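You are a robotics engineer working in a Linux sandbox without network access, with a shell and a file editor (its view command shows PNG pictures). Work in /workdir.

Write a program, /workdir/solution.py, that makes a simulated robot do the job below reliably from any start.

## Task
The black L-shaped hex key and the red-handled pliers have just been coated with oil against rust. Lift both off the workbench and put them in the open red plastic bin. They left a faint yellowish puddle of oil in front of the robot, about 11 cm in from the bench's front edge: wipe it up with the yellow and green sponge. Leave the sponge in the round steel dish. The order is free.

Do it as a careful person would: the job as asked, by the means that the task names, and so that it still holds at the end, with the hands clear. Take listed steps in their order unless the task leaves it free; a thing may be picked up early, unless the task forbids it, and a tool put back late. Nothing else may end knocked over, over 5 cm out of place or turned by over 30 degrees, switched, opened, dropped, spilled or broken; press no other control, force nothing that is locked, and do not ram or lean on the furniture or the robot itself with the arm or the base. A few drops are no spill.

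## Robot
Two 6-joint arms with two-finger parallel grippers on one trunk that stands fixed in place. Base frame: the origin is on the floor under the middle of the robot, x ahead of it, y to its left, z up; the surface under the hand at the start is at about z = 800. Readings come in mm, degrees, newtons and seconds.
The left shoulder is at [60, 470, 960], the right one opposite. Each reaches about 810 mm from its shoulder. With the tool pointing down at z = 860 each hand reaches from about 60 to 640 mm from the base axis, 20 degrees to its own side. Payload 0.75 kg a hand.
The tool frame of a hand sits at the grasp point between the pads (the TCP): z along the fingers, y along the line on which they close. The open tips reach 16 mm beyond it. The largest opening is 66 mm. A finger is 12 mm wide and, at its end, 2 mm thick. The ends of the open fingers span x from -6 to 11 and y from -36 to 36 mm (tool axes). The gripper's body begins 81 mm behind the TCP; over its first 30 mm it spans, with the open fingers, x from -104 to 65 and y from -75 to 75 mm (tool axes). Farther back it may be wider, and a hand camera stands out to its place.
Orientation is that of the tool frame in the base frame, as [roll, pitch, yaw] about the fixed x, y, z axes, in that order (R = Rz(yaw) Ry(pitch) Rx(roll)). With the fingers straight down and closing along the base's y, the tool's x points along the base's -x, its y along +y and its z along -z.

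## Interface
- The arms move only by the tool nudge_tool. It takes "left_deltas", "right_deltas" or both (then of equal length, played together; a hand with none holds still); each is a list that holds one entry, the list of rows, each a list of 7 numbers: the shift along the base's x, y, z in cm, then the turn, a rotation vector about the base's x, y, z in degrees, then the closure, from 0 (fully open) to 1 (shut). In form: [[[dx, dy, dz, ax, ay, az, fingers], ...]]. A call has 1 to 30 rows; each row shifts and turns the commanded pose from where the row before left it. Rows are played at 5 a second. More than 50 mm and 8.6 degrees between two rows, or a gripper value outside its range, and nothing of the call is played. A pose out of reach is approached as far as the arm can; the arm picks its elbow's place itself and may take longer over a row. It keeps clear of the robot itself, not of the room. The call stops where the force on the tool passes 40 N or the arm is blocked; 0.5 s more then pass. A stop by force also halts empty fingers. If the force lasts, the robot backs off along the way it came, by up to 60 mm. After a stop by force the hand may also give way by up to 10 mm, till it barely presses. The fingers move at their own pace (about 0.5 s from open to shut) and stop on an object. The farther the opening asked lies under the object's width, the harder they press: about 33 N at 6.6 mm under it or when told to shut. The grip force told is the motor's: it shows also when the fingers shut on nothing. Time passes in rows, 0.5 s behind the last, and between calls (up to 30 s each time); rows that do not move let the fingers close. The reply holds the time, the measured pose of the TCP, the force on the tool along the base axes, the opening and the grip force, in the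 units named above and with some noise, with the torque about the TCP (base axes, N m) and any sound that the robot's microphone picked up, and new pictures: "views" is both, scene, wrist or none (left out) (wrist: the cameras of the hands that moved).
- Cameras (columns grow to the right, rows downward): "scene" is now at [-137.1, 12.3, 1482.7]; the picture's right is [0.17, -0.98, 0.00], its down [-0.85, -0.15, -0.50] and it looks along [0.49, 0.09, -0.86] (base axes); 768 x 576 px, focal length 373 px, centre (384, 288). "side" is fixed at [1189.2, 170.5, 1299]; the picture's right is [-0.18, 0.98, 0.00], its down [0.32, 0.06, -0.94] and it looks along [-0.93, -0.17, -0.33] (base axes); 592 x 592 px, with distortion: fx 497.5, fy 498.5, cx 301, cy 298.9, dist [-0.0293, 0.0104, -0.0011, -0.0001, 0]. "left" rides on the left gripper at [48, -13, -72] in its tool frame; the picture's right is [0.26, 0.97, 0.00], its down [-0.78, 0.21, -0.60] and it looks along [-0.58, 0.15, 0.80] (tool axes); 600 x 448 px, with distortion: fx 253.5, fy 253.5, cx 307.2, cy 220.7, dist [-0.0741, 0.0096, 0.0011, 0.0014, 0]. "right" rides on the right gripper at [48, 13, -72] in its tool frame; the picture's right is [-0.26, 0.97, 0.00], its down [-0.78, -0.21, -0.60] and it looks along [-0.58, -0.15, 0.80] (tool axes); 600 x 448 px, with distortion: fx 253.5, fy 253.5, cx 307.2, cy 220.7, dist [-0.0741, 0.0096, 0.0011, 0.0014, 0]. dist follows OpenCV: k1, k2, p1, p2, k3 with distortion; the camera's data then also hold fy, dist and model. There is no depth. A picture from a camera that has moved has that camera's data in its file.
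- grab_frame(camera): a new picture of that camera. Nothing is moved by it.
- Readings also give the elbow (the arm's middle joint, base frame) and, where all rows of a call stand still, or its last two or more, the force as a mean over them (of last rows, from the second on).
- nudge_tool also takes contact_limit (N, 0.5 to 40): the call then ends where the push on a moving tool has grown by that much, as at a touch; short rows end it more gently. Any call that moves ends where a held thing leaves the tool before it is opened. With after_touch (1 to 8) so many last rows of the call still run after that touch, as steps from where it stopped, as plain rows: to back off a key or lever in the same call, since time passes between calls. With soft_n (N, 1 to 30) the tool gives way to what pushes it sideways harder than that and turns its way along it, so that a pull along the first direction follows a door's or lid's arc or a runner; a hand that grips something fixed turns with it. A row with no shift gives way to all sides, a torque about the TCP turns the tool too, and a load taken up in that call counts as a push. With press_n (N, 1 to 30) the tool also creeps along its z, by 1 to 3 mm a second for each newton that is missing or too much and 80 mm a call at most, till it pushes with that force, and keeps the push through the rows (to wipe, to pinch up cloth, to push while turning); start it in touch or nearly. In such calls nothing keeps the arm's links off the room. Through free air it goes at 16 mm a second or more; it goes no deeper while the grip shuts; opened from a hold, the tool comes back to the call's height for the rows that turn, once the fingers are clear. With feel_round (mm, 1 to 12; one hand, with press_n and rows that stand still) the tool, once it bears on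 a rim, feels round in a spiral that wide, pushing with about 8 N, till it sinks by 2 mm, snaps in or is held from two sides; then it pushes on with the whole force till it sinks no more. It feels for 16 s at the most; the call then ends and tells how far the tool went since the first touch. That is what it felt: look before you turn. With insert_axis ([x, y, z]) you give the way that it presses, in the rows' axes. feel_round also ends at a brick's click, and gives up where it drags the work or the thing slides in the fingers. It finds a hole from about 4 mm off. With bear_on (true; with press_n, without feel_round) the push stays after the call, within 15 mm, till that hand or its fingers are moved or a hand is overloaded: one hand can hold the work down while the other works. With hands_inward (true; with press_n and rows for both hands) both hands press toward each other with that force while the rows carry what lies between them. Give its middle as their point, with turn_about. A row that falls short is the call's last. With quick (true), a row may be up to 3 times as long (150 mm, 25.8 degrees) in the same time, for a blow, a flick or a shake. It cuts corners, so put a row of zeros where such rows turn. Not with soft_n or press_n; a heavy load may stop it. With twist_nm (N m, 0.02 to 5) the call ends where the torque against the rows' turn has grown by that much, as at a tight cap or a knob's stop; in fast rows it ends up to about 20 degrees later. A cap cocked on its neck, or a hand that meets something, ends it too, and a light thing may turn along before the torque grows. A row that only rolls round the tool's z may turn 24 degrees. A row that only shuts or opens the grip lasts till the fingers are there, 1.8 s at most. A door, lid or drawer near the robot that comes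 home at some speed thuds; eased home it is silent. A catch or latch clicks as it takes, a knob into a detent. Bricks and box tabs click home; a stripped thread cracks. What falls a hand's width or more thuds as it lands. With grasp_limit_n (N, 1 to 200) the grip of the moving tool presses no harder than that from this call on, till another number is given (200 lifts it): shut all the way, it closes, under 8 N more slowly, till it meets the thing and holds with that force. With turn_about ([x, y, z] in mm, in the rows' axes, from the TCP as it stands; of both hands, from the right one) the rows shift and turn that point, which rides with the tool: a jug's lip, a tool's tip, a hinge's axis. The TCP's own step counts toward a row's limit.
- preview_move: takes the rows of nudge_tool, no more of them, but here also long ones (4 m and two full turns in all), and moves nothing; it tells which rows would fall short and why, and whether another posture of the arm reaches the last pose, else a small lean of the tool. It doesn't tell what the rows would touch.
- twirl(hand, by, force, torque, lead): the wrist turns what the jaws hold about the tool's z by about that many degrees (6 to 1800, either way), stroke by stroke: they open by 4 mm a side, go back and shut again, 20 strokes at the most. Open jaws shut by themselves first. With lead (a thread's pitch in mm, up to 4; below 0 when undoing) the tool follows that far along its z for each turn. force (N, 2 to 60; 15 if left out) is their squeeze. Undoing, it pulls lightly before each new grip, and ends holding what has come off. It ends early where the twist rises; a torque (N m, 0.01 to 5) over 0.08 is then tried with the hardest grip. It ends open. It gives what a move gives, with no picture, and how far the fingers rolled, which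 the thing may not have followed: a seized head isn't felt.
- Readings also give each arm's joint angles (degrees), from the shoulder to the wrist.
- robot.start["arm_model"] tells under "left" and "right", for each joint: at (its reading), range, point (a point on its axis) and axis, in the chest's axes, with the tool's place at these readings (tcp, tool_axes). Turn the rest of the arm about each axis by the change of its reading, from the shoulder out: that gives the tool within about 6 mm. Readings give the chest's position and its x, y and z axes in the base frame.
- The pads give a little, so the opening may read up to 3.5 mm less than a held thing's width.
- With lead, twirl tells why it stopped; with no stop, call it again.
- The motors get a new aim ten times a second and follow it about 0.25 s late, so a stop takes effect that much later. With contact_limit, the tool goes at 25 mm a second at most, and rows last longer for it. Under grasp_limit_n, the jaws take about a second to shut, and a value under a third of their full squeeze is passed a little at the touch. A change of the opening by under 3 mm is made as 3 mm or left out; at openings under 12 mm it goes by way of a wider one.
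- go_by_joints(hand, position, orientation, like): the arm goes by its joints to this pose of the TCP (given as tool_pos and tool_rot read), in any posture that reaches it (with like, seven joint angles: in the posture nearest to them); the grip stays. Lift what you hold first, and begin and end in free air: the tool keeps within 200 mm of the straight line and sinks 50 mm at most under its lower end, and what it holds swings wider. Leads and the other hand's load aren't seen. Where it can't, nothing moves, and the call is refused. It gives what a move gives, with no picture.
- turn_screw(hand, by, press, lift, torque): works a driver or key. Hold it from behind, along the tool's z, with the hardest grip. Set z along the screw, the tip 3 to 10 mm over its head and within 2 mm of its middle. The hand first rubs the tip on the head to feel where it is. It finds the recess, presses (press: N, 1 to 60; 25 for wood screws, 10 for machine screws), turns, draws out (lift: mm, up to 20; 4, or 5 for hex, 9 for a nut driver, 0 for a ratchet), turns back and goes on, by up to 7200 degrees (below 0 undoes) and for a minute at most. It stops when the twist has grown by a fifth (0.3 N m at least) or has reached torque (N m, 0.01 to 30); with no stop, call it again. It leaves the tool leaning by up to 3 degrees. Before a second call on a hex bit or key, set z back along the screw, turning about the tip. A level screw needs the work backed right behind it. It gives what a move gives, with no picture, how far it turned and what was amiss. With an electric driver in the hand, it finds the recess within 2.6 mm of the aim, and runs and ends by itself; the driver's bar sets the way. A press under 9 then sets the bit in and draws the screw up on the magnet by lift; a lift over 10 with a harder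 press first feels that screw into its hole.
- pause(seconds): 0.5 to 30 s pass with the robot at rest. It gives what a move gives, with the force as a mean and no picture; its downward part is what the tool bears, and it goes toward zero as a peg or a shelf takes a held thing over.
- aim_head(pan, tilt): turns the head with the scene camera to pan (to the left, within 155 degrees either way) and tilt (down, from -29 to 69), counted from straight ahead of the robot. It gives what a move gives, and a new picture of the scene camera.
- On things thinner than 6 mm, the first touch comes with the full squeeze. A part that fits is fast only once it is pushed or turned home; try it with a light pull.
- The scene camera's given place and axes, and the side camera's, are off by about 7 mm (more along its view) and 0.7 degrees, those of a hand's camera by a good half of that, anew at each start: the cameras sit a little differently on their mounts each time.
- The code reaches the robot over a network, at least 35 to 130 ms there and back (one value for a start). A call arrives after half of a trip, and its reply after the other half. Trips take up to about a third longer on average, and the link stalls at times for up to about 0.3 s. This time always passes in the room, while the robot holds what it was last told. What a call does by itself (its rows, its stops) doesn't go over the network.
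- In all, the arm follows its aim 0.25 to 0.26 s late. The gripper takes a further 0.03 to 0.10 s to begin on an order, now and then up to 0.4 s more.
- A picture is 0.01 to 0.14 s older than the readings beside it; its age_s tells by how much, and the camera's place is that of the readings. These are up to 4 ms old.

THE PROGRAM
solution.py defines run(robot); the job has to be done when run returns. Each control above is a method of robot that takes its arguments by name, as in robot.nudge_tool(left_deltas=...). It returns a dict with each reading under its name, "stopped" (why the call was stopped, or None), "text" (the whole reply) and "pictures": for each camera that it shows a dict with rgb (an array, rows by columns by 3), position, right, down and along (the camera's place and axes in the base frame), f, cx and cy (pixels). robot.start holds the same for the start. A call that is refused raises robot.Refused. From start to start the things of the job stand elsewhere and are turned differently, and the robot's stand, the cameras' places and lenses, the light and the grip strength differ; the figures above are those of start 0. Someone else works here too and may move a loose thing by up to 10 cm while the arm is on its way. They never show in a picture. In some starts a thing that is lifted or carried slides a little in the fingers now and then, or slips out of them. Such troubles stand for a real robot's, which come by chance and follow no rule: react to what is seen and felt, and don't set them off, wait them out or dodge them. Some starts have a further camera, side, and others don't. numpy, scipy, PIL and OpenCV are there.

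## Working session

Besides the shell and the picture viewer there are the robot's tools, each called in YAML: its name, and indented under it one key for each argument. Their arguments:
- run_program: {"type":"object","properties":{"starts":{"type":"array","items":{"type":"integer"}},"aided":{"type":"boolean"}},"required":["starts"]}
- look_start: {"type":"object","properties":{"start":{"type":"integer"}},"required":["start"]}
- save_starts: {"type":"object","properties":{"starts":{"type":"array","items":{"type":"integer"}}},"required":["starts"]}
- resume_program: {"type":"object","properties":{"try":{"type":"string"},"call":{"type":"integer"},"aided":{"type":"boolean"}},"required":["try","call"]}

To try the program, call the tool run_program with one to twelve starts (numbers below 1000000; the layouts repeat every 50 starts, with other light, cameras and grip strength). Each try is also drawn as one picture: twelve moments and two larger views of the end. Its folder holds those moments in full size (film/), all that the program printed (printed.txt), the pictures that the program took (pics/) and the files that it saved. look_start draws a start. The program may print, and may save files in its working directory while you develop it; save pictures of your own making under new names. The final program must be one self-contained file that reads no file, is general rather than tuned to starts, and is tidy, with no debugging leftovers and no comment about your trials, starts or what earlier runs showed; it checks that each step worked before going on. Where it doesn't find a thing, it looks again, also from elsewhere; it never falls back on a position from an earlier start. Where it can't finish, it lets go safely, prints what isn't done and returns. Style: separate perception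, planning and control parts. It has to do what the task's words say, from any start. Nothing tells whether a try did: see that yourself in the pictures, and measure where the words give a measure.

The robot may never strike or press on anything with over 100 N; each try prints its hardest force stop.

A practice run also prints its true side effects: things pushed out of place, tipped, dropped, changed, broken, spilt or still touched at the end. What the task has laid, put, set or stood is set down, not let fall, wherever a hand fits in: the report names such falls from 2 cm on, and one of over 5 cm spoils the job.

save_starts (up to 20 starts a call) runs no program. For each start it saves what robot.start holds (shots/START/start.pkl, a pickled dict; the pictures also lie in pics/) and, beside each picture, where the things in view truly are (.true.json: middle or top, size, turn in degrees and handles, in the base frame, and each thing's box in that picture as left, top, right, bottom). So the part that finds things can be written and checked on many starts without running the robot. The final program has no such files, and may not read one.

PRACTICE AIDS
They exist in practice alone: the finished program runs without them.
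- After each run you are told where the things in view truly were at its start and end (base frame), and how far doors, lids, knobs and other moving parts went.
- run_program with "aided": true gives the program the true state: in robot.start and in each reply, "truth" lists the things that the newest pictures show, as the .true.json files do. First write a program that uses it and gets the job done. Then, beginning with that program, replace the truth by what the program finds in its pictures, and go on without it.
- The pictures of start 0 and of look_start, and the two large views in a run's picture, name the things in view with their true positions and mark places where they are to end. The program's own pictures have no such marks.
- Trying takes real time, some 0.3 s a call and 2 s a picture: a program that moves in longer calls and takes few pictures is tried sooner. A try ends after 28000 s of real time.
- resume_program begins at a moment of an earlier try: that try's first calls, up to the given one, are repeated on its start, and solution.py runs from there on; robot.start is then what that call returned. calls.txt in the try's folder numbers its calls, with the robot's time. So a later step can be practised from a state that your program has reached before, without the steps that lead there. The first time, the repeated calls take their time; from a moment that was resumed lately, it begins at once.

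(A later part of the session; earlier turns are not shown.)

run_program:
  starts: [2,3,10,12,24,25]

```text
start 2: the program ran to its end; ended at 424 s after 285 calls; force stops 0; side effects: none; picture: runs/010_start2/film.png
truly, at the start (base frame, mm): hex key middle [522.0, 24.0, 805.0], turned -90.0 degrees; parts bin middle [342.0, 278.0, 862.0], turned -19.0 degrees; pliers middle [424.0, -84.0, 808.0], turned 86.0 degrees; sponge middle [362.0, -264.0, 816.0]; steel parts dish middle [551.0, -304.0, 821.0], turned 179.0 degrees; new pump inlet nut middle [611.0, -107.0, 937.0], turned to -0.0 degrees (shut 0.0, open 360.0)
truly, at the end (base frame, mm): hex key middle [307.0, 242.0, 809.0], turned 111.0 degrees; parts bin middle [342.0, 278.0, 862.0], turned -18.0 degrees; pliers middle [344.0, 296.0, 818.0], turned 70.0 degrees; sponge middle [552.0, -308.0, 846.0]; steel parts dish middle [551.0, -304.0, 821.0], turned 179.0 degrees; right washer wheel middle [635.0, 437.0, 953.0], turned to 0.0 degrees (shut 0.0, open 360.0)
truly, parts that move: new pump inlet nut turns from 0 (shut) to 360 (open) degrees: -0 at the start, -0 to -0 on the way, -0 at the end; right washer wheel turns from 0 (shut) to 360 (open) degrees: 0 at the start, 0 to 0 on the way, 0 at the end; new pump soap barb slides from 0 (shut) to 0 (open) mm: 0 at the start, 0 to 0 on the way, 0 at the end
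[#119] Looking again: the pliers slipped out of the fingers.
[#148] Looking again: the sponge slid in the fingers.
[#174] Looking again: something on the bench has moved.
[#193] Looking again: the sponge slid in the fingers.
[#285] Done.

start 3: the program ran to its end; ended at 522 s after 371 calls; force stops 0; side effects: hex key was let fall 3 cm into its place; picture: runs/010_start3/film.png
truly, at the start (base frame, mm): hex key middle [547.0, -36.0, 805.0], turned 121.0 degrees; parts bin middle [372.0, 80.0, 862.0], turned 1.0 degrees; pliers middle [451.0, -138.0, 808.0], turned 0.0 degrees; sponge middle [400.0, -342.0, 816.0]; steel parts dish middle [540.0, -300.0, 821.0], turned -90.0 degrees; right washer wheel middle [686.0, 386.0, 953.0], turned to 0.0 degrees (shut 0.0, open 360.0); hose coupler middle [743.0, 646.0, 1169.0], turned -135.0 degrees; new pump inlet nut middle [661.0, -157.0, 937.0], turned to -0.0 degrees (shut 0.0, open 360.0); dipstick middle [818.0, 436.0, 1101.0], turned -124.0 degrees; oil filler neck middle [830.0, 439.0, 1090.0], slid to -0.0 (shut 0.0, open 0.0); fuel tank middle [820.0, 528.0, 1192.0], slid to -0.0 (shut 0.0, open 0.0); pump bolt middle [646.0, 688.0, 806.0], turned -138.0 degrees
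truly, at the end (base frame, mm): hex key middle [365.0, 55.0, 809.0], turned 4.0 degrees; parts bin middle [370.0, 76.0, 862.0], turned 0.0 degrees; pliers middle [367.0, 69.0, 819.0], turned -88.0 degrees; sponge middle [538.0, -305.0, 846.0]; steel parts dish middle [540.0, -300.0, 821.0], turned -90.0 degrees; right washer wheel middle [686.0, 386.0, 953.0], turned to 0.0 degrees (shut 0.0, open 360.0)
truly, parts that move: right washer wheel turns from 0 (shut) to 360 (open) degrees: 0 at the start, 0 to 0 on the way, 0 at the end; new pump inlet nut turns from 0 (shut) to 360 (open) degrees: -0 at the start, -0 to -0 on the way, -0 at the end; oil filler neck slides from 0 (shut) to 0 (open) mm: -0 at the start, -0 to -0 on the way, -0 at the end; fuel tank slides from 0 (shut) to 0 (open) mm: -0 at the start, -0 to -0 on the way, -0 at the end; new pump soap barb slides from 0 (shut) to 0 (open) mm: 0 at the start, 0 to 0 on the way, 0 at the end
[#168] Looking again: the wiping was stopped: stopped in row 1 (right hand): the held thing left the tool; the commanded pose is now the measured one.
[#198] Looking again: the wiping was stopped: stopped in row 5 (right hand): the held thing left the tool; the commanded pose is now the measured one.
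[#226] Looking again: the wiping was stopped: stopped in row 4 (right hand): the held thing left the tool; the commanded pose is now the measured one.
[#251] Looking again: the sponge slid in the fingers.
[#289] Looking again: something on the bench has moved.
[#371] Done.

start 10: the program ran to its end; ended at 657 s after 482 calls; force stops 0; side effects: none; picture: runs/010_start10/film.png
truly, at the start (base frame, mm): hex key middle [524.0, 73.0, 805.0], turned -116.0 degrees; parts bin middle [309.0, 146.0, 862.0], turned 79.0 degrees; pliers middle [380.0, -73.0, 808.0], turned -165.0 degrees; sponge middle [311.0, -197.0, 816.0]; steel parts dish middle [470.0, -236.0, 821.0], turned 175.0 degrees; new pump inlet nut middle [611.0, -107.0, 937.0], turned to -0.0 degrees (shut 0.0, open 360.0); socket middle [615.0, 58.0, 813.0], turned -75.0 degrees; socket middle [619.0, 94.0, 813.0], turned -95.0 degrees; socket middle [615.0, 130.0, 813.0], turned -115.0 degrees; socket middle [619.0, 22.0, 813.0], turned -55.0 degrees
truly, at the end (base frame, mm): hex key middle [309.0, 136.0, 809.0], turned -158.0 degrees; parts bin middle [308.0, 148.0, 862.0], turned 79.0 degrees; pliers middle [312.0, 152.0, 821.0], turned 172.0 degrees; sponge middle [466.0, -237.0, 846.0]; steel parts dish middle [470.0, -236.0, 821.0], turned 175.0 degrees; right washer wheel middle [635.0, 437.0, 953.0], turned to 0.0 degrees (shut 0.0, open 360.0)
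truly, parts that move: new pump inlet nut turns from 0 (shut) to 360 (open) degrees: -0 at the start, -0 to -0 on the way, -0 at the end; right washer wheel turns from 0 (shut) to 360 (open) degrees: 0 at the start, 0 to 0 on the way, 0 at the end; new pump soap barb slides from 0 (shut) to 0 (open) mm: 0 at the start, 0 to 0 on the way, 0 at the end; oil filler neck slides from 0 (shut) to 0 (open) mm: -0 at the start, -0 to -0 on the way, -0 at the end
[#139] Looking again: the pliers slipped out of the fingers.
[#239] Looking again: the sponge slid in the fingers.
[#265] Looking again: something on the bench has moved.
[#482] Done.

start 12: the program ran to its end; ended at 513 s after 379 calls; force stops 0; side effects: pliers was let fall 2 cm into its place; picture: runs/010_start12/film.png
truly, at the start (base frame, mm): hex key middle [509.0, 100.0, 805.0], turned 64.0 degrees; parts bin middle [300.0, 151.0, 862.0], turned 6.0 degrees; pliers middle [406.0, -78.0, 808.0], turned -173.0 degrees; sponge middle [345.0, -206.0, 816.0]; steel parts dish middle [490.0, -250.0, 821.0], turned -90.0 degrees; new pump inlet nut middle [611.0, -107.0, 937.0], turned to -0.0 degrees (shut 0.0, open 360.0)
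truly, at the end (base frame, mm): hex key middle [293.0, 169.0, 809.0], turned 125.0 degrees; parts bin middle [299.0, 154.0, 862.0], turned 6.0 degrees; pliers middle [290.0, 164.0, 819.0], turned -84.0 degrees; sponge middle [488.0, -249.0, 846.0]; steel parts dish middle [490.0, -250.0, 821.0], turned -90.0 degrees; right washer wheel middle [635.0, 437.0, 953.0], turned to 0.0 degrees (shut 0.0, open 360.0)
truly, parts that move: new pump inlet nut turns from 0 (shut) to 360 (open) degrees: -0 at the start, -0 to -0 on the way, -0 at the end; right washer wheel turns from 0 (shut) to 360 (open) degrees: 0 at the start, 0 to 0 on the way, 0 at the end; new pump soap barb slides from 0 (shut) to 0 (open) mm: 0 at the start, 0 to 0 on the way, 0 at the end
[#71] Looking again: the pliers lies elsewhere.
[#206] Looking again: the sponge slid in the fingers.
[#238] Looking again: something on the bench has moved.
[#273] Looking again: the sponge slid in the fingers.
[#304] Looking again: something on the bench has moved.
[#379] Done.

start 24: the program ran to its end; ended at 363 s after 235 calls; force stops 0; side effects: none; picture: runs/010_start24/film.png
truly, at the start (base frame, mm): hex key middle [568.0, 55.0, 805.0], turned -43.0 degrees; parts bin middle [365.0, 147.0, 862.0], turned 31.0 degrees; pliers middle [467.0, -120.0, 808.0], turned -173.0 degrees; sponge middle [337.0, -327.0, 816.0]; steel parts dish middle [501.0, -312.0, 821.0], turned -158.0 degrees; new pump inlet nut middle [661.0, -157.0, 937.0], turned to -0.0 degrees (shut 0.0, open 360.0)
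truly, at the end (base frame, mm): hex key middle [568.0, 55.0, 805.0], turned -43.0 degrees; parts bin middle [366.0, 147.0, 862.0], turned 31.0 degrees; pliers middle [365.0, 161.0, 812.0], turned 119.0 degrees; sponge middle [505.0, -311.0, 830.0]; steel parts dish middle [501.0, -312.0, 821.0], turned -158.0 degrees
truly, parts that move: new pump inlet nut turns from 0 (shut) to 360 (open) degrees: -0 at the start, -0 to -0 on the way, -0 at the end; right washer wheel turns from 0 (shut) to 360 (open) degrees: 0 at the start, 0 to 0 on the way, 0 at the end; new pump soap barb slides from 0 (shut) to 0 (open) mm: 0 at the start, 0 to 0 on the way, 0 at the end
[#5] Looking again: the hex key can't be reached.
[#6] Looking again: the hex key can't be reached.
[#7] Looking again: the hex key can't be reached.
[#18] Looking again: the pliers lies elsewhere.
[#52] Looking again: the pliers slid in the fingers.
[#143] Looking again: the hex key can't be reached.
[#145] Looking again: the hex key can't be reached.
[#146] Looking again: the hex key can't be reached.
[#235] Not done: the hex key in the bin.

start 25: the program ran to its end; ended at 479 s after 320 calls; force stops 0; side effects: none; picture: runs/010_start25/film.png
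truly, at the start (base frame, mm): hex key middle [525.0, 41.0, 805.0], turned -173.0 degrees; parts bin middle [426.0, 263.0, 862.0], turned 54.0 degrees; pliers middle [501.0, -88.0, 808.0], turned 0.0 degrees; sponge middle [399.0, -292.0, 816.0]; steel parts dish middle [564.0, -292.0, 821.0], turned -171.0 degrees; new pump inlet nut middle [711.0, -107.0, 937.0], turned to -0.0 degrees (shut 0.0, open 360.0)
truly, at the end (base frame, mm): hex key middle [385.0, 278.0, 809.0], turned 177.0 degrees; parts bin middle [426.0, 264.0, 862.0], turned 54.0 degrees; pliers middle [418.0, 281.0, 817.0], turned 146.0 degrees; sponge middle [564.0, -295.0, 846.0]; steel parts dish middle [564.0, -292.0, 821.0], turned -171.0 degrees
truly, parts that move: new pump inlet nut turns from 0 (shut) to 360 (open) degrees: -0 at the start, -0 to -0 on the way, -0 at the end; new pump soap barb slides from 0 (shut) to 0 (open) mm: 0 at the start, 0 to 0 on the way, 0 at the end; right washer wheel turns from 0 (shut) to 360 (open) degrees: 0 at the start, 0 to 0 on the way, 0 at the end
[#72] Looking again: the pliers lies elsewhere.
[#76] Looking again: something on the bench has moved.
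[#217] Looking again: the sponge slid in the fingers.
[#247] Looking again: something on the bench has moved.
[#320] Done.
```

```bash
cd /workdir && ls && wc -l src/*.py && cat build.sh && cat tools/lg.sh && ls runs
```

```text
build.sh
pics
runs
shots
solution.py
src
src_v006
src_v009
start0
tools
view
  358 src/a_models.py
  432 src/b_perception.py
  259 src/c_planning.py
  185 src/d_control.py
  348 src/e_job.py
   73 src/z_dev.py
   28 src/z_sponge.py
 1683 total
#!/bin/bash
# build.sh [extra files]: concatenates the parts into solution.py
cd /workdir
python3 - "$@" <<'P'
import sys
parts=['a_models','b_perception','c_planning','d_control','e_job']
s="\n\n\n".join(open(f'src/{p}.py').read().strip('\n') for p in parts)+"\n"
for f in sys.argv[1:]: s+=open(f'src/{f}.py').read()
open('solution.py','w').write(s)
compile(s,'solution.py','exec')
P
#!/bin/bash
# lg.sh run [from] [to]: short log
grep -v "^      goal\|truth" runs/$1/log.txt | grep -v "^    #.*\] *$" | sed 's/ offs .*//; s/the commanded pose is now.*//; s/(the readings.*//' | cut -c1-${W:-200} | sed -n "${2:-1},${3:-80}p"
003_start0
004_start0
005_start0
006_start1
006_start10
006_start11
006_start2
006_start3
006_start4
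007_start2
008_start2
009_start1
009_start2
009_start3
009_start4
010_start10
010_start12
010_start2
010_start24
010_start25
010_start3
```

```bash
cd /workdir && cat src/a_models.py
```

```text
"""Put the oiled hex key and pliers in the bin, wipe up the oil, leave the sponge in the dish.

Lengths are in mm and angles in radians. The working frame is the base frame as the head
camera sees it: every hand picture is registered to the wood grain in the head's picture,
which tells where the hand really is.

Parts: models (shapes), perception, planning, control, and the job itself.
"""
from contextlib import suppress
from dataclasses import dataclass, replace
from functools import cached_property, lru_cache
from itertools import product

import cv2
import numpy as np
from scipy.ndimage import map_coordinates
from scipy.optimize import least_squares, minimize
from scipy.spatial import ConvexHull
from scipy.spatial.transform import Rotation

DEG = np.pi / 180


# ======================================================================================
# Models: the bench, the things and the hand
# ======================================================================================

BENCH = 800.0
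PLATFORM_EDGE, PLATFORM_HEIGHT = 175.0, 40.0            # what the arms are mounted on
ZONE_MIDDLE, ZONE_HALF = (450.0, 0.0), (250.0, 560.0)   # where things are looked for


def spin(angle):
    c, s = np.cos(angle), np.sin(angle)
    return np.array([[c, -s], [s, c]])


def wrap(angle):
    return (angle + np.pi) % (2 * np.pi) - np.pi


def turned(rotvec):
    return Rotation.from_rotvec(rotvec).as_matrix()


def span(low, high, step):
    return np.linspace(low, high, int(np.ceil(abs(high - low) / step)) + 1)


def corners(xs, ys, zs):
    return np.array(list(product(xs, ys, zs)), float)


def at_height(xy, height):
    return np.concatenate([xy, np.full(xy.shape[:-1] + (1,), BENCH + height)], -1)


def ramp(value, zero, one):
    return np.clip((value - zero) / (one - zero), 0, 1)


def to_strokes(points, strokes):
    """Signed distance from 2-D points to round-ended strokes (start, end, radius)."""
    distances = []
    for start, end, radius in strokes:
        way = np.subtract(end, start)
        along = np.clip((points - start) @ way / (way @ way), 0, 1)
        distances.append(np.linalg.norm(points - start - along[..., None] * way, axis=-1) - radius)
    return np.min(distances, axis=0)


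def to_rectangle(points, half, rounding=0.0):
    out = np.abs(points) - np.array(half) + rounding
    return np.linalg.norm(np.maximum(out, 0), axis=-1) + np.minimum(out.max(-1), 0) - rounding


def both_sides(strokes):
    return strokes + [((a[0], -a[1]), (b[0], -b[1]), r) for a, b, r in strokes]


PLIERS_GRIPS = both_sides([((-98, 20.5), (-68, 21), 6.3), ((-68, 21), (-40, 19.5), 6.3),
                           ((-40, 19.5), (-7, 14.5), 6.8)])
PLIERS_STEEL = both_sides([((0, 13), (18, 7), 3.5), ((24, 4), (52, 4), 8), ((52, 3), (68, 0), 5)])
PLIERS_HINGE, PLIERS_SPREAD = 31.0, 25 * DEG
KEY_ARMS = [((0, 0), (106, 0), 4.2), ((0, 0), (0, 33), 4.2)]
DISH_RADIUS, DISH_FLOOR_RADIUS = 75.0, 61.0
BIN_HALF, BIN_WALL, BIN_HEIGHT, BIN_LIP, BIN_LIP_HALF = (117.5, 74.5), 4.0, 125.0, 68.0, 62.0
BIN_FLOOR, DISH_FLOOR = 4.0, 14.0


def spread_out(points, angle):
    """Points of the pliers with the two halves turned apart about the hinge by the angle."""
    if not angle:
        return points
    x, y = points[..., 0] - PLIERS_HINGE, points[..., 1]
    bearing = np.maximum(np.arctan2(np.abs(y), np.abs(x)) + angle / 2, 0)
    ways = np.stack([np.sign(x) * np.cos(bearing), np.sign(y) * np.sin(bearing)], -1)
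    return ways * np.hypot(x, y)[..., None] + (PLIERS_HINGE, 0)


def bin_faces():
    """The bin's floor and walls as quadrilaterals; its low end is at +x."""
    (a, b), top, lip, gap = np.array(BIN_HALF) - 1, BIN_HEIGHT, BIN_LIP, BIN_LIP_HALF
    c, d = a - 3, b - 2
    faces = [[(-c, -d, 0), (c, -d, 0), (c, d, 0), (-c, d, 0)],
             [(-c, -d, 0), (-c, d, 0), (-a, b, top), (-a, -b, top)],
             [(c, -d, 0), (c, d, 0), (a, b, lip), (a, -b, lip)]]
    for s in (-1, 1):
        faces += [[(-c, s * d, 0), (c, s * d, 0), (a, s * b, top), (-a, s * b, top)],
                  [(a, s * gap, lip), (a, s * b, lip), (a, s * b, top), (a, s * gap, top)]]
    return np.array(faces, float)


@dataclass(frozen=True)
class Hold:
    """A part by which a thing may be held, in the thing's frame."""
    point: tuple
    cost: float
    openings: tuple            # of the fingers on the way in, each with its cost
    widths: tuple              # between which the fingers should come to rest
    release: float             # opening that lets it go
    rolls: tuple = (0,)
    direction: float = 0.0
    squeeze: float = 0.0       # opening that is asked for
    height: float = 0.0        # of the fingertips over the thing's underside
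    most_spread: float = np.inf


@dataclass(frozen=True)
class Mark:
    """The flat, coloured part by which a thing is recognised."""
    colour: str
    outline: object            # signed distance to it
    height: float
    rim: float = 6.0           # width of the band round it that must not have the colour
    hollow: float = np.inf     # deeper than this inside, it may be covered


@dataclass(frozen=True, eq=False)
class Kind:
    """A kind of thing in one posture, in its own frame. All postures of a kind count as equal."""
    name: str
    outline: object            # signed distance to its footprint
    height: float
    radius: float
    least_match: float
    mark: Mark = None
    blocks: tuple = ()         # coloured convex parts, for what is recognised by its silhouette
    holds: tuple = ()
    symmetry: float = 2 * np.pi
    handed: bool = False
    hinged: bool = False

    def __eq__(self, other):
        return isinstance(other, Kind) and self.name == other.name

    def __hash__(self):
        return hash(self.name)

    @cached_property
    def footprint(self):
        """Points along the edge of the footprint."""
        axis = span(-self.radius, self.radius, 1.0)
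        points = np.stack(np.meshgrid(axis, axis), -1).reshape(-1, 2)
        edge = points[np.abs(self.outline(points)) < 0.6]
        return edge[np.unique(np.round(edge / 7), axis=0, return_index=True)[1]]


def sponge_posture(half_width, height, green, yellow, hold, symmetry):
    """The sponge lying one way; green and yellow are the extents of its layers across and upward."""
    blocks = (("green", corners((-44.5, 44.5), *green)), ("yellow", corners((-44.5, 44.5), *yellow)))
    holds = tuple(replace(hold, point=(x, 0), cost=abs(x) / 12) for x in (0, -12, 12))
    return Kind("sponge", lambda p: to_rectangle(p, (45, half_width), 6), height, 55, 0.4,
                blocks=blocks, holds=holds, symmetry=symmetry)


KEY_HOLD = Hold((0, 22), 6, ((38, 0), (24, 1.5)), (5, 13), 22, (0, -8, 8, -16, 16), direction=np.pi / 2)
KEY_HOLDS = (KEY_HOLD, *(replace(KEY_HOLD, point=(x, 0), cost=cost, direction=0)
                         for x, cost in ((42, 0), (28, 0.6), (58, 0.6), (75, 2.5))))
PLIERS_HOLDS = (Hold((-14, 0), 0, ((66, 0),), (38, 53), 58, (0, -4, 4), most_spread=8 * DEG),
                Hold((10, 0), 5, ((66, 0), (50, 2)), (20, 48), 54, (0, -4, 4)))
FLAT_HOLD = Hold((0, 0), 0, ((66, 0),), (20, 36), 66, squeeze=22, height=11)
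EDGE_HOLD = Hold((0, 0), 0, ((54, 0),), (8, 26), 54, squeeze=8, height=20)

KEY = Kind("hex key", lambda p: to_strokes(p, KEY_ARMS), 9, 112, 0.48,
           Mark("thin dark", lambda p: to_strokes(p, KEY_ARMS), 4.5), holds=KEY_HOLDS, handed=True)
PLIERS = Kind("pliers", lambda p: to_strokes(p, PLIERS_GRIPS + PLIERS_STEEL), 17, 112, 0.3,
              Mark("red", lambda p: to_strokes(p, PLIERS_GRIPS), 8), holds=PLIERS_HOLDS, hinged=True)
PLIERS_ON_RED = replace(PLIERS, mark=Mark("steel", lambda p: to_strokes(p, PLIERS_STEEL), 8))
SPONGE = sponge_posture(30, 32, ((-29.5, 29.5), (24, 32)), ((-29.5, 29.5), (0, 24)), FLAT_HOLD, np.pi)
SPONGE_POSTURES = (SPONGE,
                   sponge_posture(30, 32, ((-29.5, 29.5), (0, 8)), ((-29.5, 29.5), (8, 32)), FLAT_HOLD, np.pi),
                   sponge_posture(16, 60, ((8, 16), (0, 59)), ((-16, 8), (0, 59)), EDGE_HOLD, 2 * np.pi))
DISH = Kind("dish", lambda p: np.linalg.norm(p, axis=-1) - DISH_RADIUS, 42, 76, 0.5,
            Mark("steel", lambda p: np.linalg.norm(p, axis=-1) - DISH_RADIUS + 1, 42, rim=10, hollow=20), symmetry=0)
BIN = Kind("bin", lambda p: to_rectangle(p, BIN_HALF), BIN_HEIGHT, 140, 0.5,
           blocks=tuple(("red", face) for face in bin_faces()), symmetry=np.pi)


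@dataclass(frozen=True)
class Thing:
    """A thing where it was seen; side is -1 for the hex key lying on its other face."""
    kind: Kind
    x: float
    y: float
    yaw: float
    side: int = 1
    floor: float = 0.0       # height of what it lies on
    spread: float = 0.0      # how far the pliers are open
    match: float = 1.0       # how well its visible part fits, up to 1
    visible: float = 1.0     # share of it that was in view

    @property
    def xy(self):
        return np.array([self.x, self.y])

    def world(self, local):
        return spread_out(np.asarray(local, float) * [1, self.side], self.spread) @ spin(self.yaw).T + self.xy

    def local(self, points):
        return spread_out((np.asarray(points)[..., :2] - self.xy) @ spin(self.yaw), -self.spread) * [1, self.side]

    def distance(self, points):
        return self.kind.outline(self.local(points))

    def solids(self):
        """The thing as convex point sets."""
        if self.kind.blocks:
            return [np.c_[self.world(part[:, :2]), BENCH + self.floor + part[:, 2]] for _, part in self.kind.blocks]
        edge = self.world(self.kind.footprint)
        return [np.vstack([at_height(edge, self.floor + height) for height in (0, self.kind.height)])]

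    def heights(self, points):
        """How high the thing stands over the bench at these points; both ends of the bin count as high."""
        depth = -self.distance(points)
        if self.kind is BIN:
            return (depth > 0) * np.maximum(BIN_FLOOR, BIN_HEIGHT * ramp(depth, 2 * BIN_WALL, BIN_WALL))
        if self.kind is DISH:
            return (depth > 0) * np.maximum(DISH_FLOOR, DISH.height * ramp(depth, DISH_RADIUS - DISH_FLOOR_RADIUS, 4))
        return (depth > 0) * self.kind.height

    def shift_from(self, other):
        """The farthest that any part of the thing lies from where it does in other."""
        turn = self.kind.symmetry
        angle = abs((self.yaw - other.yaw + turn / 2) % turn - turn / 2) if turn else 0.0
        angle += abs(self.spread - other.spread) / 2
        flipped = 60.0 * (self.side != other.side or self.kind is not other.kind)
        return np.linalg.norm(self.xy - other.xy) + angle * self.kind.radius + flipped


MAX_OPENING = 66.0
TIP = np.array([4.0, 0.0, 16.0])   # between the fingertips, in the tool frame
WRIST = 199.7                      # from the wrist joint to the TCP
TOOL_DOWN = np.diag([-1.0, 1.0, -1.0])
# Cross-sections of a finger: z, least x, greatest x, thickness.
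FINGER = [(16, -1, 9, 2), (-10, -10, 16, 11), (-35, -19, 23, 23), (-52, -25, 30, 27), (-77, -19, 22, 27)]
# Outline of the left hand's open fingertips as its camera sees them; the right is its mirror image.
TIP_OUTLINE = np.array([[(11.5, -43.0, 0.6), (9.2, -33.3, 16), (-0.6, -33.2, 16), (-2.0, -33, -21.7)],
                        [(11.5, 44.5, -5.9), (8.4, 33.0, 16), (-0.9, 32.7, 16), (-5.1, 33, -2.5)]])


def finger_parts(opening):
    parts = []
    for s in (-1, 1):
        rings = [corners((x0, x1), (s * opening / 2, s * (opening / 2 + t)), (z,)) for z, x0, x1, t in FINGER]
        parts += [np.vstack(pair) for pair in zip(rings, rings[1:])]
    return parts


def body_parts(sign):
    """Rail, plate, motor, the two camera housings and the wrist, as convex point sets."""
    return [corners((-18, 18), (-76, 76), (-100, -77)),
            np.vstack([corners((-32, 32), (-30, 30), (-101, -97)), corners((-18, 18), (-76, 76), (-101,))]),
            corners((-64, 20), (-16, 16), (-135, -114)),
            corners((20, 65), (-27 * sign, -2 * sign), (-96, -71)),
            np.vstack([corners((x,), (-23, 23), (z,))
                       for x, z in ((-107, -96), (-119, -122), (-75, -141), (-62, -116))]),
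            corners((-34, 34), (-34, 34), (-235, -140))]


def skin(part, step=8.0):
    """Points all over the surface of a convex part."""
    points = []
    for a, b, c in part[ConvexHull(part).simplices]:
        n = int(max(np.linalg.norm(a - b), np.linalg.norm(b - c), np.linalg.norm(c - a)) / step * 2) + 1
        points += [a + (b - a) * i / n + (c - a) * j / n for i in range(n + 1) for j in range(n + 1 - i)]
    points = np.vstack([part, points])
    keep = np.unique(np.round(points / step), axis=0, return_index=True)[1]
    return np.vstack([part, points[keep]])


@lru_cache(None)
def hand_points(sign, opening):
    """Points on the side of the hand that faces the bench, measured from between the tips."""
    points = [skin(part) for part in finger_parts(opening)]
    for part in body_parts(sign):
        surface = skin(part)
        points += [part, surface[surface[:, 2] > part[:, 2].max() - 26]]
    points = np.vstack(points) - TIP
    return points[np.unique(np.round(points / 5), axis=0, return_index=True)[1]]


def orientation(pose):
    """A pose is x, y, z of the point between the fingertips, the yaw, and the lean about x and y."""
    return turned([pose[4], pose[5], 0]) @ turned([0, 0, pose[3]]) @ TOOL_DOWN


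def as_pose(tip, tool):
    lean = np.cross([0, 0, 1], -tool[:, 2]) / np.sinc(np.arccos(np.clip(-tool[2, 2], -1, 1)) / np.pi)
    upright = turned(-lean) @ tool @ TOOL_DOWN
    return np.r_[tip, np.arctan2(upright[1, 0], upright[0, 0]), lean[:2]]


def at_level(pose, z):
    return np.r_[pose[:2], z, pose[3:]]


REACH, WRIST_ROLL = 585.0, 160 * DEG   # shoulder to wrist; yaw either way from straight out


@dataclass(frozen=True)
class Arm:
    name: str
    sign: int

    @property
    def shoulder(self):
        return np.array([60.0, 470.0 * self.sign, 960.0])

    @property
    def other(self):
        return RIGHT if self is LEFT else LEFT

    @property
    def parking(self):
        return np.array([265.0, 380.0 * self.sign, BENCH + 280, -25 * DEG * self.sign, 0, 0])

    def wrist(self, tips, tool):
        """The wrist joint as seen from the shoulder."""
        return tips - tool @ (TIP + (0, 0, WRIST)) - self.shoulder

    def unwound(self, pose):
        """The pose with its yaw counted the way that the wrist can roll."""
        x, y, _ = self.wrist(pose[:3], orientation(pose))
        outward = np.arctan2(y, x)
        return np.r_[pose[:3], outward + wrap(pose[3] - outward), pose[4:]]

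    def within_reach(self, pose):
        """The pose, leaning as far as it must to be reached."""
        pose = np.array(pose)
        for _ in range(8):
            wrist = self.wrist(pose[:3], orientation(pose))
            excess = np.clip(np.linalg.norm(wrist) - REACH, 0, 25)
            pose[4:] += excess / WRIST * np.array([wrist[1], -wrist[0]]) / np.linalg.norm(wrist[:2])
        return pose


LEFT, RIGHT = Arm("left", 1), Arm("right", -1)
```

```bash
cd /workdir && cat src/d_control.py
```

```text
# ======================================================================================
# Control
# ======================================================================================

class Setback(Exception):
    """A step didn't work; the job looks again and goes on from what it finds."""


class Impasse(Setback):
    """A setback that another try is unlikely to get over."""


class Link:
    """The robot and its newest readings."""

    def __init__(self, robot):
        self.robot, self.reply = robot, robot.start

    def call(self, control, **arguments):
        try:
            self.reply = getattr(self.robot, control)(**arguments)
        except self.robot.Refused as refusal:
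            raise Setback(f"the robot refused a call: {refusal}") from refusal
        return self.reply

    def head_picture(self):
        return self.robot.grab_frame(camera="scene")["pictures"]["scene"]


class Hand:
    """A hand, moved in the working frame: its readings are corrected by what its camera sees."""

    SLACK = 16.0     # of a lift is lost to the joints' friction
    FRICTION = 6.0   # N that a hand reads as upward push while it sinks through free air
    STIFFNESS = 0.5  # N more push for each mm that the command lies deeper

    def __init__(self, link, arm):
        self.link, self.arm = link, arm
        self.shift, self.twist = np.zeros(3), np.eye(3)
        self.camera_offsets = []
        self.opening = MAX_OPENING
        self.grip = None
        self.firm = None    # width and force of the grip, for as long as it can be trusted

    def reading(self, name):
        return np.array(self.link.reply[f"{self.arm.name}_{name}"], float)

    def _as_read(self):
        tool = Rotation.from_euler("xyz", self.reading("tool_rot"), degrees=True).as_matrix()
        return self.reading("tool_pos"), tool

    @property
    def pose(self):
        tcp, tool = self._as_read()
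        return self.arm.unwound(as_pose(tcp + tool @ TIP + self.shift, self.twist @ tool))

    @property
    def points(self):
        if not self.grip:
            return hand_points(self.arm.sign, self.opening)
        sag = 0 if self.firm else 40
        return np.vstack([self.grip.points(self.arm, True), self.grip.load + (0, 0, sag)])

    def _near_parts(self):
        parts = [part - TIP for part in finger_parts(self.reading("width"))]
        return parts + [self.grip.load] if self.grip else parts

    def solids(self):
        """The arm, the hand and its load as convex point sets."""
        pose = self.pose
        tool, joint = orientation(pose), corners(*[(-35, 35)] * 3)
        parts = self._near_parts() + [part - TIP for part in body_parts(self.arm.sign)]
        ends = (self.arm.shoulder, self.arm.shoulder + self.arm.wrist(pose[:3], tool))
        links = [np.vstack([joint + self.reading("elbow"), joint + end]) for end in ends]
        return [part @ tool.T + pose[:3] for part in parts] + links

    def _feel(self):
        return float(self.reading("width")), float(self.reading("gripper_force"))

    def _check_grip(self):
        width, force = self._feel()
        name = self.grip.kind.name
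        if width < 3.5 or force < 1.5:
            self.grip = self.firm = None
            raise Setback(f"the {name} slipped out of the fingers")
        if self.firm and (abs(width - self.firm[0]) > 4 or force < 0.62 * self.firm[1]):
            self.firm = None
            raise Setback(f"the {name} slid in the fingers")

    def _play(self, rows, **options):
        closure = float(1 - self.opening / MAX_OPENING)
        for first in range(0, len(rows), 30):
            deltas = [[[*map(float, row), closure] for row in rows[first:first + 30]]]
            if self.link.call("nudge_tool", **{f"{self.arm.name}_deltas": deltas}, **options)["stopped"]:
                break
        if self.grip:
            self._check_grip()
        return not self.link.reply["stopped"]

    def follow(self, poses, pace=25.0, **options):
        """Moves through the poses at pace mm a row; False if the robot stopped on the way."""
        chain = [self.pose]
        for pose in map(self.arm.unwound, poses):
            way = pose - chain[-1]
            count = max(np.linalg.norm(way[:3]) / pace, np.linalg.norm(way[3:]) / (min(pace, 25) * 0.3 * DEG))
            chain += list(np.linspace(chain[-1], pose, int(count) + 2)[1:])
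        tools = [self.twist.T @ orientation(pose) for pose in chain]
        tcps = [pose[:3] - tool @ TIP for pose, tool in zip(chain, tools)]
        turns = [Rotation.from_matrix(b @ a.T).as_rotvec(degrees=True) for a, b in zip(tools, tools[1:])]
        return self._play(np.hstack([np.diff(tcps, axis=0) / 10, turns]), **options)

    def move(self, poses, pace=25.0, **options):
        if not self.follow(poses, pace, **options):
            raise Setback(f"the {self.arm.name} arm was stopped: {self.link.reply['stopped']}")

    def lift(self, level):
        """Straight up; near the bench in short steps, since the hand swerves as its joints come loose."""
        spot = self.pose
        for _ in range(12):
            if self.pose[2] < min(level - 5, BENCH + 60):
                self.follow([at_level(spot, self.pose[2] + 12)], 8)
        for _ in range(3):
            if self.pose[2] < level - 5:
                self.move([self.arm.within_reach(at_level(spot, level + self.SLACK))], 20)

    def sink(self, goal, level, tolerance=np.inf):
        """Down over the goal in short steps, each taking out the error that is left.

        Ends at the level, within tolerance of the goal's line, or resting lightly on what bears the hand."""
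        unmet = 0.0
        for _ in range(30):
            before = self.pose[2]
            if before < level + 1.5 and np.linalg.norm(self.pose[:2] - goal[:2]) < tolerance or before < level - 4:
                return
            step = np.clip(before - level + 1, 0.5, 15)
            self.move([self.arm.within_reach(at_level(goal, before - step))], 8)
            gained, push = before - self.pose[2], self.reading("ft_force")[2] - self.FRICTION
            unmet = (gained < 0.7 * step) * unmet + step - gained
            if gained < 0.7 * step and push > 4.5:
                self.move([at_level(self.pose, self.pose[2] + min(unmet, (push - 3) / self.STIFFNESS))], 8)
                return

    def descend(self, goal, level, allowance, tolerance=np.inf):
        """Sinks to the level, or to a touch no more than allowance above it; a loose load may touch sooner."""
        self.sink(goal, level, tolerance)
        if self.pose[2] > level + allowance and (self.firm or not self.grip):
            self.firm = None
            raise Setback(f"the {self.arm.name} hand met something on its way down")

    def rub(self, poses):
        return self.follow([at_level(pose, self.pose[2]) for pose in poses], 15, press_n=3, insert_axis=[0, 0, -1])

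    def take_hold(self, grip):
        self.opening = grip.hold.squeeze
        for _ in range(2):
            self._play(np.zeros((4, 6)))
        width, force = self._feel()
        if force < 4 or not grip.hold.widths[0] < width < grip.hold.widths[1]:
            self.open(grip.opening)
            raise Setback(f"the fingers missed the {grip.kind.name}")
        self.grip, self.firm = grip, (width, force)

    def open(self, opening):
        self.opening, self.grip, self.firm = opening, None, None
        self._play(np.zeros((4, 6)))

    def look(self, reference):
        """The hand camera's view in the working frame; it also renews the correction of the readings."""
        self._play(np.zeros((1, 6)), views="wrist")
        view = View(self.link.reply["pictures"][self.arm.name], reference.wood_tone)
        tcp, tool = self._as_read()
        if len(self.camera_offsets) < 5 and not self.grip and self.reading("width") > MAX_OPENING - 1:
            offset, contrast = camera_offset(view, tcp, tool, self.arm.sign)
            if contrast > 0.55:
                self.camera_offsets.append(offset)
        if self.camera_offsets:
            view.position = view.position + tool @ np.median(self.camera_offsets, axis=0)
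        tip, axes = tcp + tool @ TIP, view.axes
        lever = view.position - tip
        view.hide([part @ tool.T + tip for part in self._near_parts()], 6)
        view.position, view.axes = tip + self.shift + self.twist @ lever, self.twist @ axes
        register(view, reference, 10, 4 * DEG)
        self.twist = view.axes @ axes.T
        self.shift = view.position - self.twist @ lever - tip
        return view
```

```bash
cd /workdir && cat src/e_job.py
```

```text
# ======================================================================================
# The job
# ======================================================================================

class Worker:
    """Keeps track of the bench, and takes, carries and sets down things with the two hands."""

    def __init__(self, robot):
        self.link = Link(robot)
        self.hands = {arm: Hand(self.link, arm) for arm in (LEFT, RIGHT)}
        self.things = {}        # what is known to stand on the bench
        self.in_bin = set()
        self.ruled_out = []     # what the head camera took for a thing and a close look didn't
        self.reference = None
        self.edge, self.clutter = PLATFORM_EDGE, np.zeros(GROUND.shape, np.float32)

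    # ---- looking ---------------------------------------------------------------------

    def holder(self, kind):
        return next((hand for hand in self.hands.values() if hand.grip and hand.grip.kind == kind), None)

    def terrain(self, without=None):
        return Terrain(self.edge, self.clutter, [thing for kind, thing in self.things.items() if kind != without])

    def head_view(self):
        view = View(self.link.head_picture())
        for hand in self.hands.values():
            view.hide(hand.solids(), 8)
        return view

    def resting(self, view, thing):
        """The sponge lies higher in the dish than on the bench, which shifts it in a picture."""
        if thing.kind != SPONGE or DISH not in self.things:
            return thing
        floor = DISH_FLOOR * (self.things[DISH].distance(thing.xy) < -25)
        return thing if floor == thing.floor else refine(view, replace(thing, floor=floor))

    def survey(self):
        """Looks over the bench with the head camera; True if anything has moved."""
        view, before = self.head_view(), dict(self.things)
        for kind in (BIN, SPONGE, DISH, PLIERS, KEY):
            if kind in self.in_bin or self.holder(kind):
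                continue
            known = self.things.pop(kind, None)
            thing = follow_up(view, kind, known)
            if thing and (thing is known or not any(
                    other.kind == kind and thing.shift_from(other) < 25 for other in self.ruled_out)):
                self.things[kind] = self.resting(view, thing)
                view.hide(self.things[kind].solids() if kind in (BIN, SPONGE) else [], 1)
        if DISH not in self.things and SPONGE in self.things and sponge_in_dish(before):
            x, y = before[DISH].xy + self.things[SPONGE].xy - before[SPONGE].xy    # the sponge masks its shine
            self.things[DISH] = replace(before[DISH], x=x, y=y)
        return self.things != before

    def map_bench(self):
        """Takes the head picture that all later ones are compared with."""
        self.park_all()
        for pan, tilt in ((0, 50), (20, 55), (-20, 55), (0, 45)):
            self.link.call("aim_head", pan=pan, tilt=tilt)
            self.things.clear()
            self.survey()
            if BIN in self.things:
                break
        reference = self.head_view()
        for thing in self.things.values():
            reference.hide(thing.solids(), 3)
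        self.edge = front_edge(reference)
        self.clutter, self.reference = map_clutter(reference, self.edge), reference

    def look(self, hand, into_bin=False):
        view = hand.look(self.reference)
        if BIN in self.things and not into_bin:
            view.hide(self.things[BIN].solids(), 4)
        return view

    def look_closely(self, hand, kind, tolerance):
        """Takes the thing's place from the hand's camera."""
        view = self.look(hand)
        known = self.things.pop(kind)
        thing = track(view, known, known.xy, 120)
        if not thing:
            self.ruled_out.append(known)
            raise Setback(f"the {kind.name} isn't where it seemed to be")
        self.things[kind] = thing = self.resting(view, thing)
        if thing.shift_from(known) > tolerance:
            raise Setback(f"the {kind.name} lies elsewhere")
        return thing

    def look_into_bin(self, hand, kind):
        if shows_in_bin(self.look(hand, into_bin=True), kind, self.things[BIN]):
            self.in_bin.add(kind)

    def hand_over(self, spot):
        """Brings a hand's camera over the spot."""
        arm, pose = plan_viewpoint(spot)
        hand = self.hands[arm]
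        if not hand.grip:
            hand.opening = MAX_OPENING
        self.travel(hand, pose, pose[2])
        return hand

    def step_back(self):
        self.park_all()
        self.survey()

    def search(self, kind):
        """Looks for a thing with the head, then with the hands' cameras from place to place."""
        self.step_back()
        for spot in search_spots(self.things.get(BIN)):
            if kind in self.things or kind in self.in_bin or kind is BIN:
                break
            hand = self.hand_over(spot)
            if kind in (KEY, PLIERS) and BIN in self.things and self.things[BIN].distance(spot) < 0:
                self.look_into_bin(hand, kind)
                continue
            view = self.look(hand)
            if thing := find(view, kind, spot, 180):
                self.things[kind] = self.resting(view, thing)
        if kind not in self.things and kind not in self.in_bin:
            self.ruled_out.clear()
            raise Impasse(f"the {kind.name} can't be found")

    def locate(self, kind):
        if kind not in self.things:
            self.search(kind)
        return self.things.get(kind)

    def inspect_oil(self):
        self.step_back()
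        return oil_film([self.head_view() for _ in range(2)], self.things.values())

    def inspect_oil_closely(self, spot):
        film = oil_film([self.look(self.hand_over(spot))], self.things.values())
        return film * (np.linalg.norm(OIL.points - spot, axis=-1) < 130)

    # ---- moving ----------------------------------------------------------------------

    def park(self, hand):
        """Out of the other arm's way and out of the head camera's."""
        spot = hand.arm.parking
        if np.linalg.norm(hand.pose[:3] - spot[:3]) > 50:
            route = plan_route(hand.arm, hand.pose, spot, hand.points, self.terrain(), BENCH + 170)
            hand.lift(route[0][2])
            hand.move([at_level(pose, z) for pose, z in zip(route, np.linspace(route[0][2], spot[2], len(route)))][1:], 40)

    def park_all(self):
        for hand in self.hands.values():
            self.park(hand)

    def travel(self, hand, goal, least):
        """Goes to over the goal, no lower than the level least."""
        self.park(self.hands[hand.arm.other])
        route = plan_route(hand.arm, hand.pose, goal, hand.points, self.terrain(), least)
        hand.lift(route[0][2])
        hand.move(route[1:], 25 if hand.grip else 35)

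    def hover(self, hand, goal, height):
        """Goes to over the goal and makes sure that nothing has moved meanwhile."""
        self.travel(hand, goal, goal[2] + height)
        if self.survey():
            raise Setback("something on the bench has moved")

    def take(self, plan):
        hand, grip, kind = self.hands[plan.arm], plan.grip, plan.grip.kind
        hand.opening = MAX_OPENING
        self.hover(hand, plan.pose, 100)
        thing = self.look_closely(hand, kind, 14)
        top = BENCH + thing.floor + kind.height
        hand.opening = grip.opening
        for height in (45, 16):
            hand.descend(grip.pose(thing), top + height, 8)
            thing = self.look_closely(hand, kind, 10)
        goal = grip.pose(thing)
        hand.descend(goal, top + 5, 6, 1.5)
        hand.descend(goal, goal[2] - (0 if kind == SPONGE else 3), 8)
        hand.take_hold(grip)
        del self.things[kind]
        hand.lift(goal[2] + 20)

    def lower_load(self, hand, goal):
        """Brings the load to just over the goal."""
        self.hover(hand, goal, 45)
        self.look(hand)
        hand.descend(goal, goal[2] + 28, 8, 3)
        if self.survey():
            raise Setback("something on the bench has moved")

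    def set_down(self, plan):
        """Lowers the load as far as it goes and lets go; returns where it should lie."""
        hand = self.hands[plan.arm]
        self.lower_load(hand, plan.pose)
        beyond = 0 if plan.grip.kind == SPONGE else 12
        hand.descend(plan.pose, plan.pose[2] - beyond, beyond + 14)
        thing = plan.grip.thing_at(hand.pose)
        hand.open(plan.grip.hold.release)
        return thing

    def put_aside(self, hand):
        """Sets the load down on a free place nearby, to be taken anew."""
        kind = hand.grip.kind
        plan = plan_rest(hand.arm, hand.grip, self.terrain(), hand.pose[:2])
        self.things[kind] = self.set_down(need(plan, f"there is no place for the {kind.name}"))

    def wipe(self, plan):
        hand, first = self.hands[plan.arm], plan.pose[0, 0]
        self.lower_load(hand, first)
        hand.descend(first, first[2] - 2, 14)
        stops = 0
        for start, end in [*plan.pose, *plan.pose[::-1], *plan.pose]:
            while not hand.rub([start, end, start]):
                stops += 1
                if stops > 3:
                    raise Setback(f"the wiping was stopped: {self.link.reply['stopped']}")

    def withdraw(self):
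        """Sets down whatever is still held and takes both hands clear."""
        for hand in self.hands.values():
            for _ in range(3):
                with suppress(Setback):
                    if hand.grip:
                        self.put_aside(hand)
                    self.park(hand)


def need(plan, complaint):
    if not plan:
        raise Impasse(complaint)
    return plan


def sponge_in_dish(things):
    return SPONGE in things and DISH in things and np.linalg.norm(things[SPONGE].xy - things[DISH].xy) < 28


class Job:
    def __init__(self, robot):
        self.worker = Worker(robot)
        self.drippers = []      # the tools where they first lay
        self.puddle, self.strength = None, 0.0
        self.oil = None         # points that are still to be wiped
        self.wiped = False

    def persist(self, done, step, *arguments):
        """Repeats a step, each time from what is known by then, till it is done or hopeless."""
        patience = 16
        while not done() and patience > 0:
            patience -= 1
            try:
                step(*arguments)
            except Setback as setback:
                print(f"Looking again: {setback}.")
                if isinstance(setback, Impasse):
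                    patience -= 6
                    with suppress(Setback):
                        self.worker.step_back()
        return done()

    # ---- the tools -------------------------------------------------------------------

    def stow(self, kind):
        worker = self.worker
        box, hand = worker.locate(BIN), worker.holder(kind)
        if not hand:
            if worker.locate(kind):
                plan = plan_stowing(worker.things[kind], box, worker.terrain(kind))
                worker.take(need(plan, f"the {kind.name} can't be reached"))
            return
        plan = hand.firm and plan_delivery(hand.arm, hand.grip, box, worker.terrain(), hand.pose[:2])
        if not plan:
            worker.put_aside(hand)
        elif box.distance(plan.pose) > 0:
            worker.things[kind] = worker.set_down(plan)
        else:
            worker.set_down(plan)
            hand.lift(BENCH + 160)
            worker.look_into_bin(hand, kind)

    # ---- the oil and the sponge ------------------------------------------------------

    def find_oil(self):
        """Looks for the puddle with the head, then from close by."""
        puddle, strength = find_puddle(self.worker.inspect_oil(), self.drippers)
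        for spot in [thing.xy for thing in self.drippers] + [OIL_MIDDLE]:
            if strength < FAINTEST_OIL:
                closer = find_puddle(self.worker.inspect_oil_closely(spot), self.drippers)
                puddle, strength = closer if closer[1] > 2 * FAINTEST_OIL else (puddle, strength)
        self.puddle, self.strength, self.oil = puddle, strength, OIL.points[widened(puddle, 8)]

    def check_oil(self):
        rest = oil_left(self.worker.inspect_oil(), self.puddle, self.strength)
        self.wiped = self.strength > FAINTEST_OIL and not rest.any()
        self.oil = OIL.points[widened(rest, 15)] if rest.any() else None

    def use_sponge(self):
        worker = self.worker
        dish, hand = worker.locate(DISH), worker.holder(SPONGE)
        if not hand:
            plan = plan_sponging(worker.locate(SPONGE), self.oil, dish, worker.terrain(SPONGE))
            worker.take(need(plan, "the sponge can't be taken and used"))
        elif not hand.firm:
            worker.put_aside(hand)
        elif self.oil is not None:
            worker.wipe(need(plan_wipe(hand.arm, hand.grip, self.oil, worker.terrain()), "the oil can't be reached"))
            self.oil = None
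        else:
            plan = need(plan_dish(hand.arm, hand.grip, dish, worker.terrain()), "the dish can't be reached")
            worker.things[SPONGE] = replace(worker.set_down(plan), floor=DISH_FLOOR)
            hand.lift(BENCH + 130)
            worker.look_closely(hand, SPONGE, np.inf)

    def sponge_done(self):
        return self.oil is None and sponge_in_dish(self.worker.things)

    def clean(self):
        """Wipes the puddle and puts the sponge in the dish, and again while any oil shows."""
        self.persist(lambda: self.puddle is not None, self.find_oil)
        for _ in range(4):
            if self.sponge_done() or not self.persist(self.sponge_done, self.use_sponge):
                break
            with suppress(Setback):
                self.check_oil()
        self.oil = None
        self.persist(self.sponge_done, self.use_sponge)

    def carry_out(self):
        worker = self.worker
        if self.persist(lambda: worker.reference is not None, worker.map_bench):
            self.drippers = [worker.things[kind] for kind in (PLIERS, KEY) if kind in worker.things]
            for kind in (KEY, PLIERS, KEY):
                if not self.persist(lambda: kind in worker.in_bin, self.stow, kind):
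                    worker.withdraw()
            self.clean()

    def undone(self):
        left = [f"the {kind.name} in the bin" for kind in (KEY, PLIERS) if kind not in self.worker.in_bin]
        left += ["the oil wiped up"] * (not self.wiped)
        return left + ["the sponge in the dish"] * (not sponge_in_dish(self.worker.things))


def run(robot):
    job = Job(robot)
    for stage in (job.carry_out, job.worker.withdraw):
        try:
            stage()
        except (ArithmeticError, AttributeError, LookupError, TypeError, ValueError, cv2.error) as fault:
            print(f"Stopped by a fault: {fault!r}.")
    undone = job.undone()
    print("Not done: " + ", ".join(undone) + "." if undone else "Done.")
```

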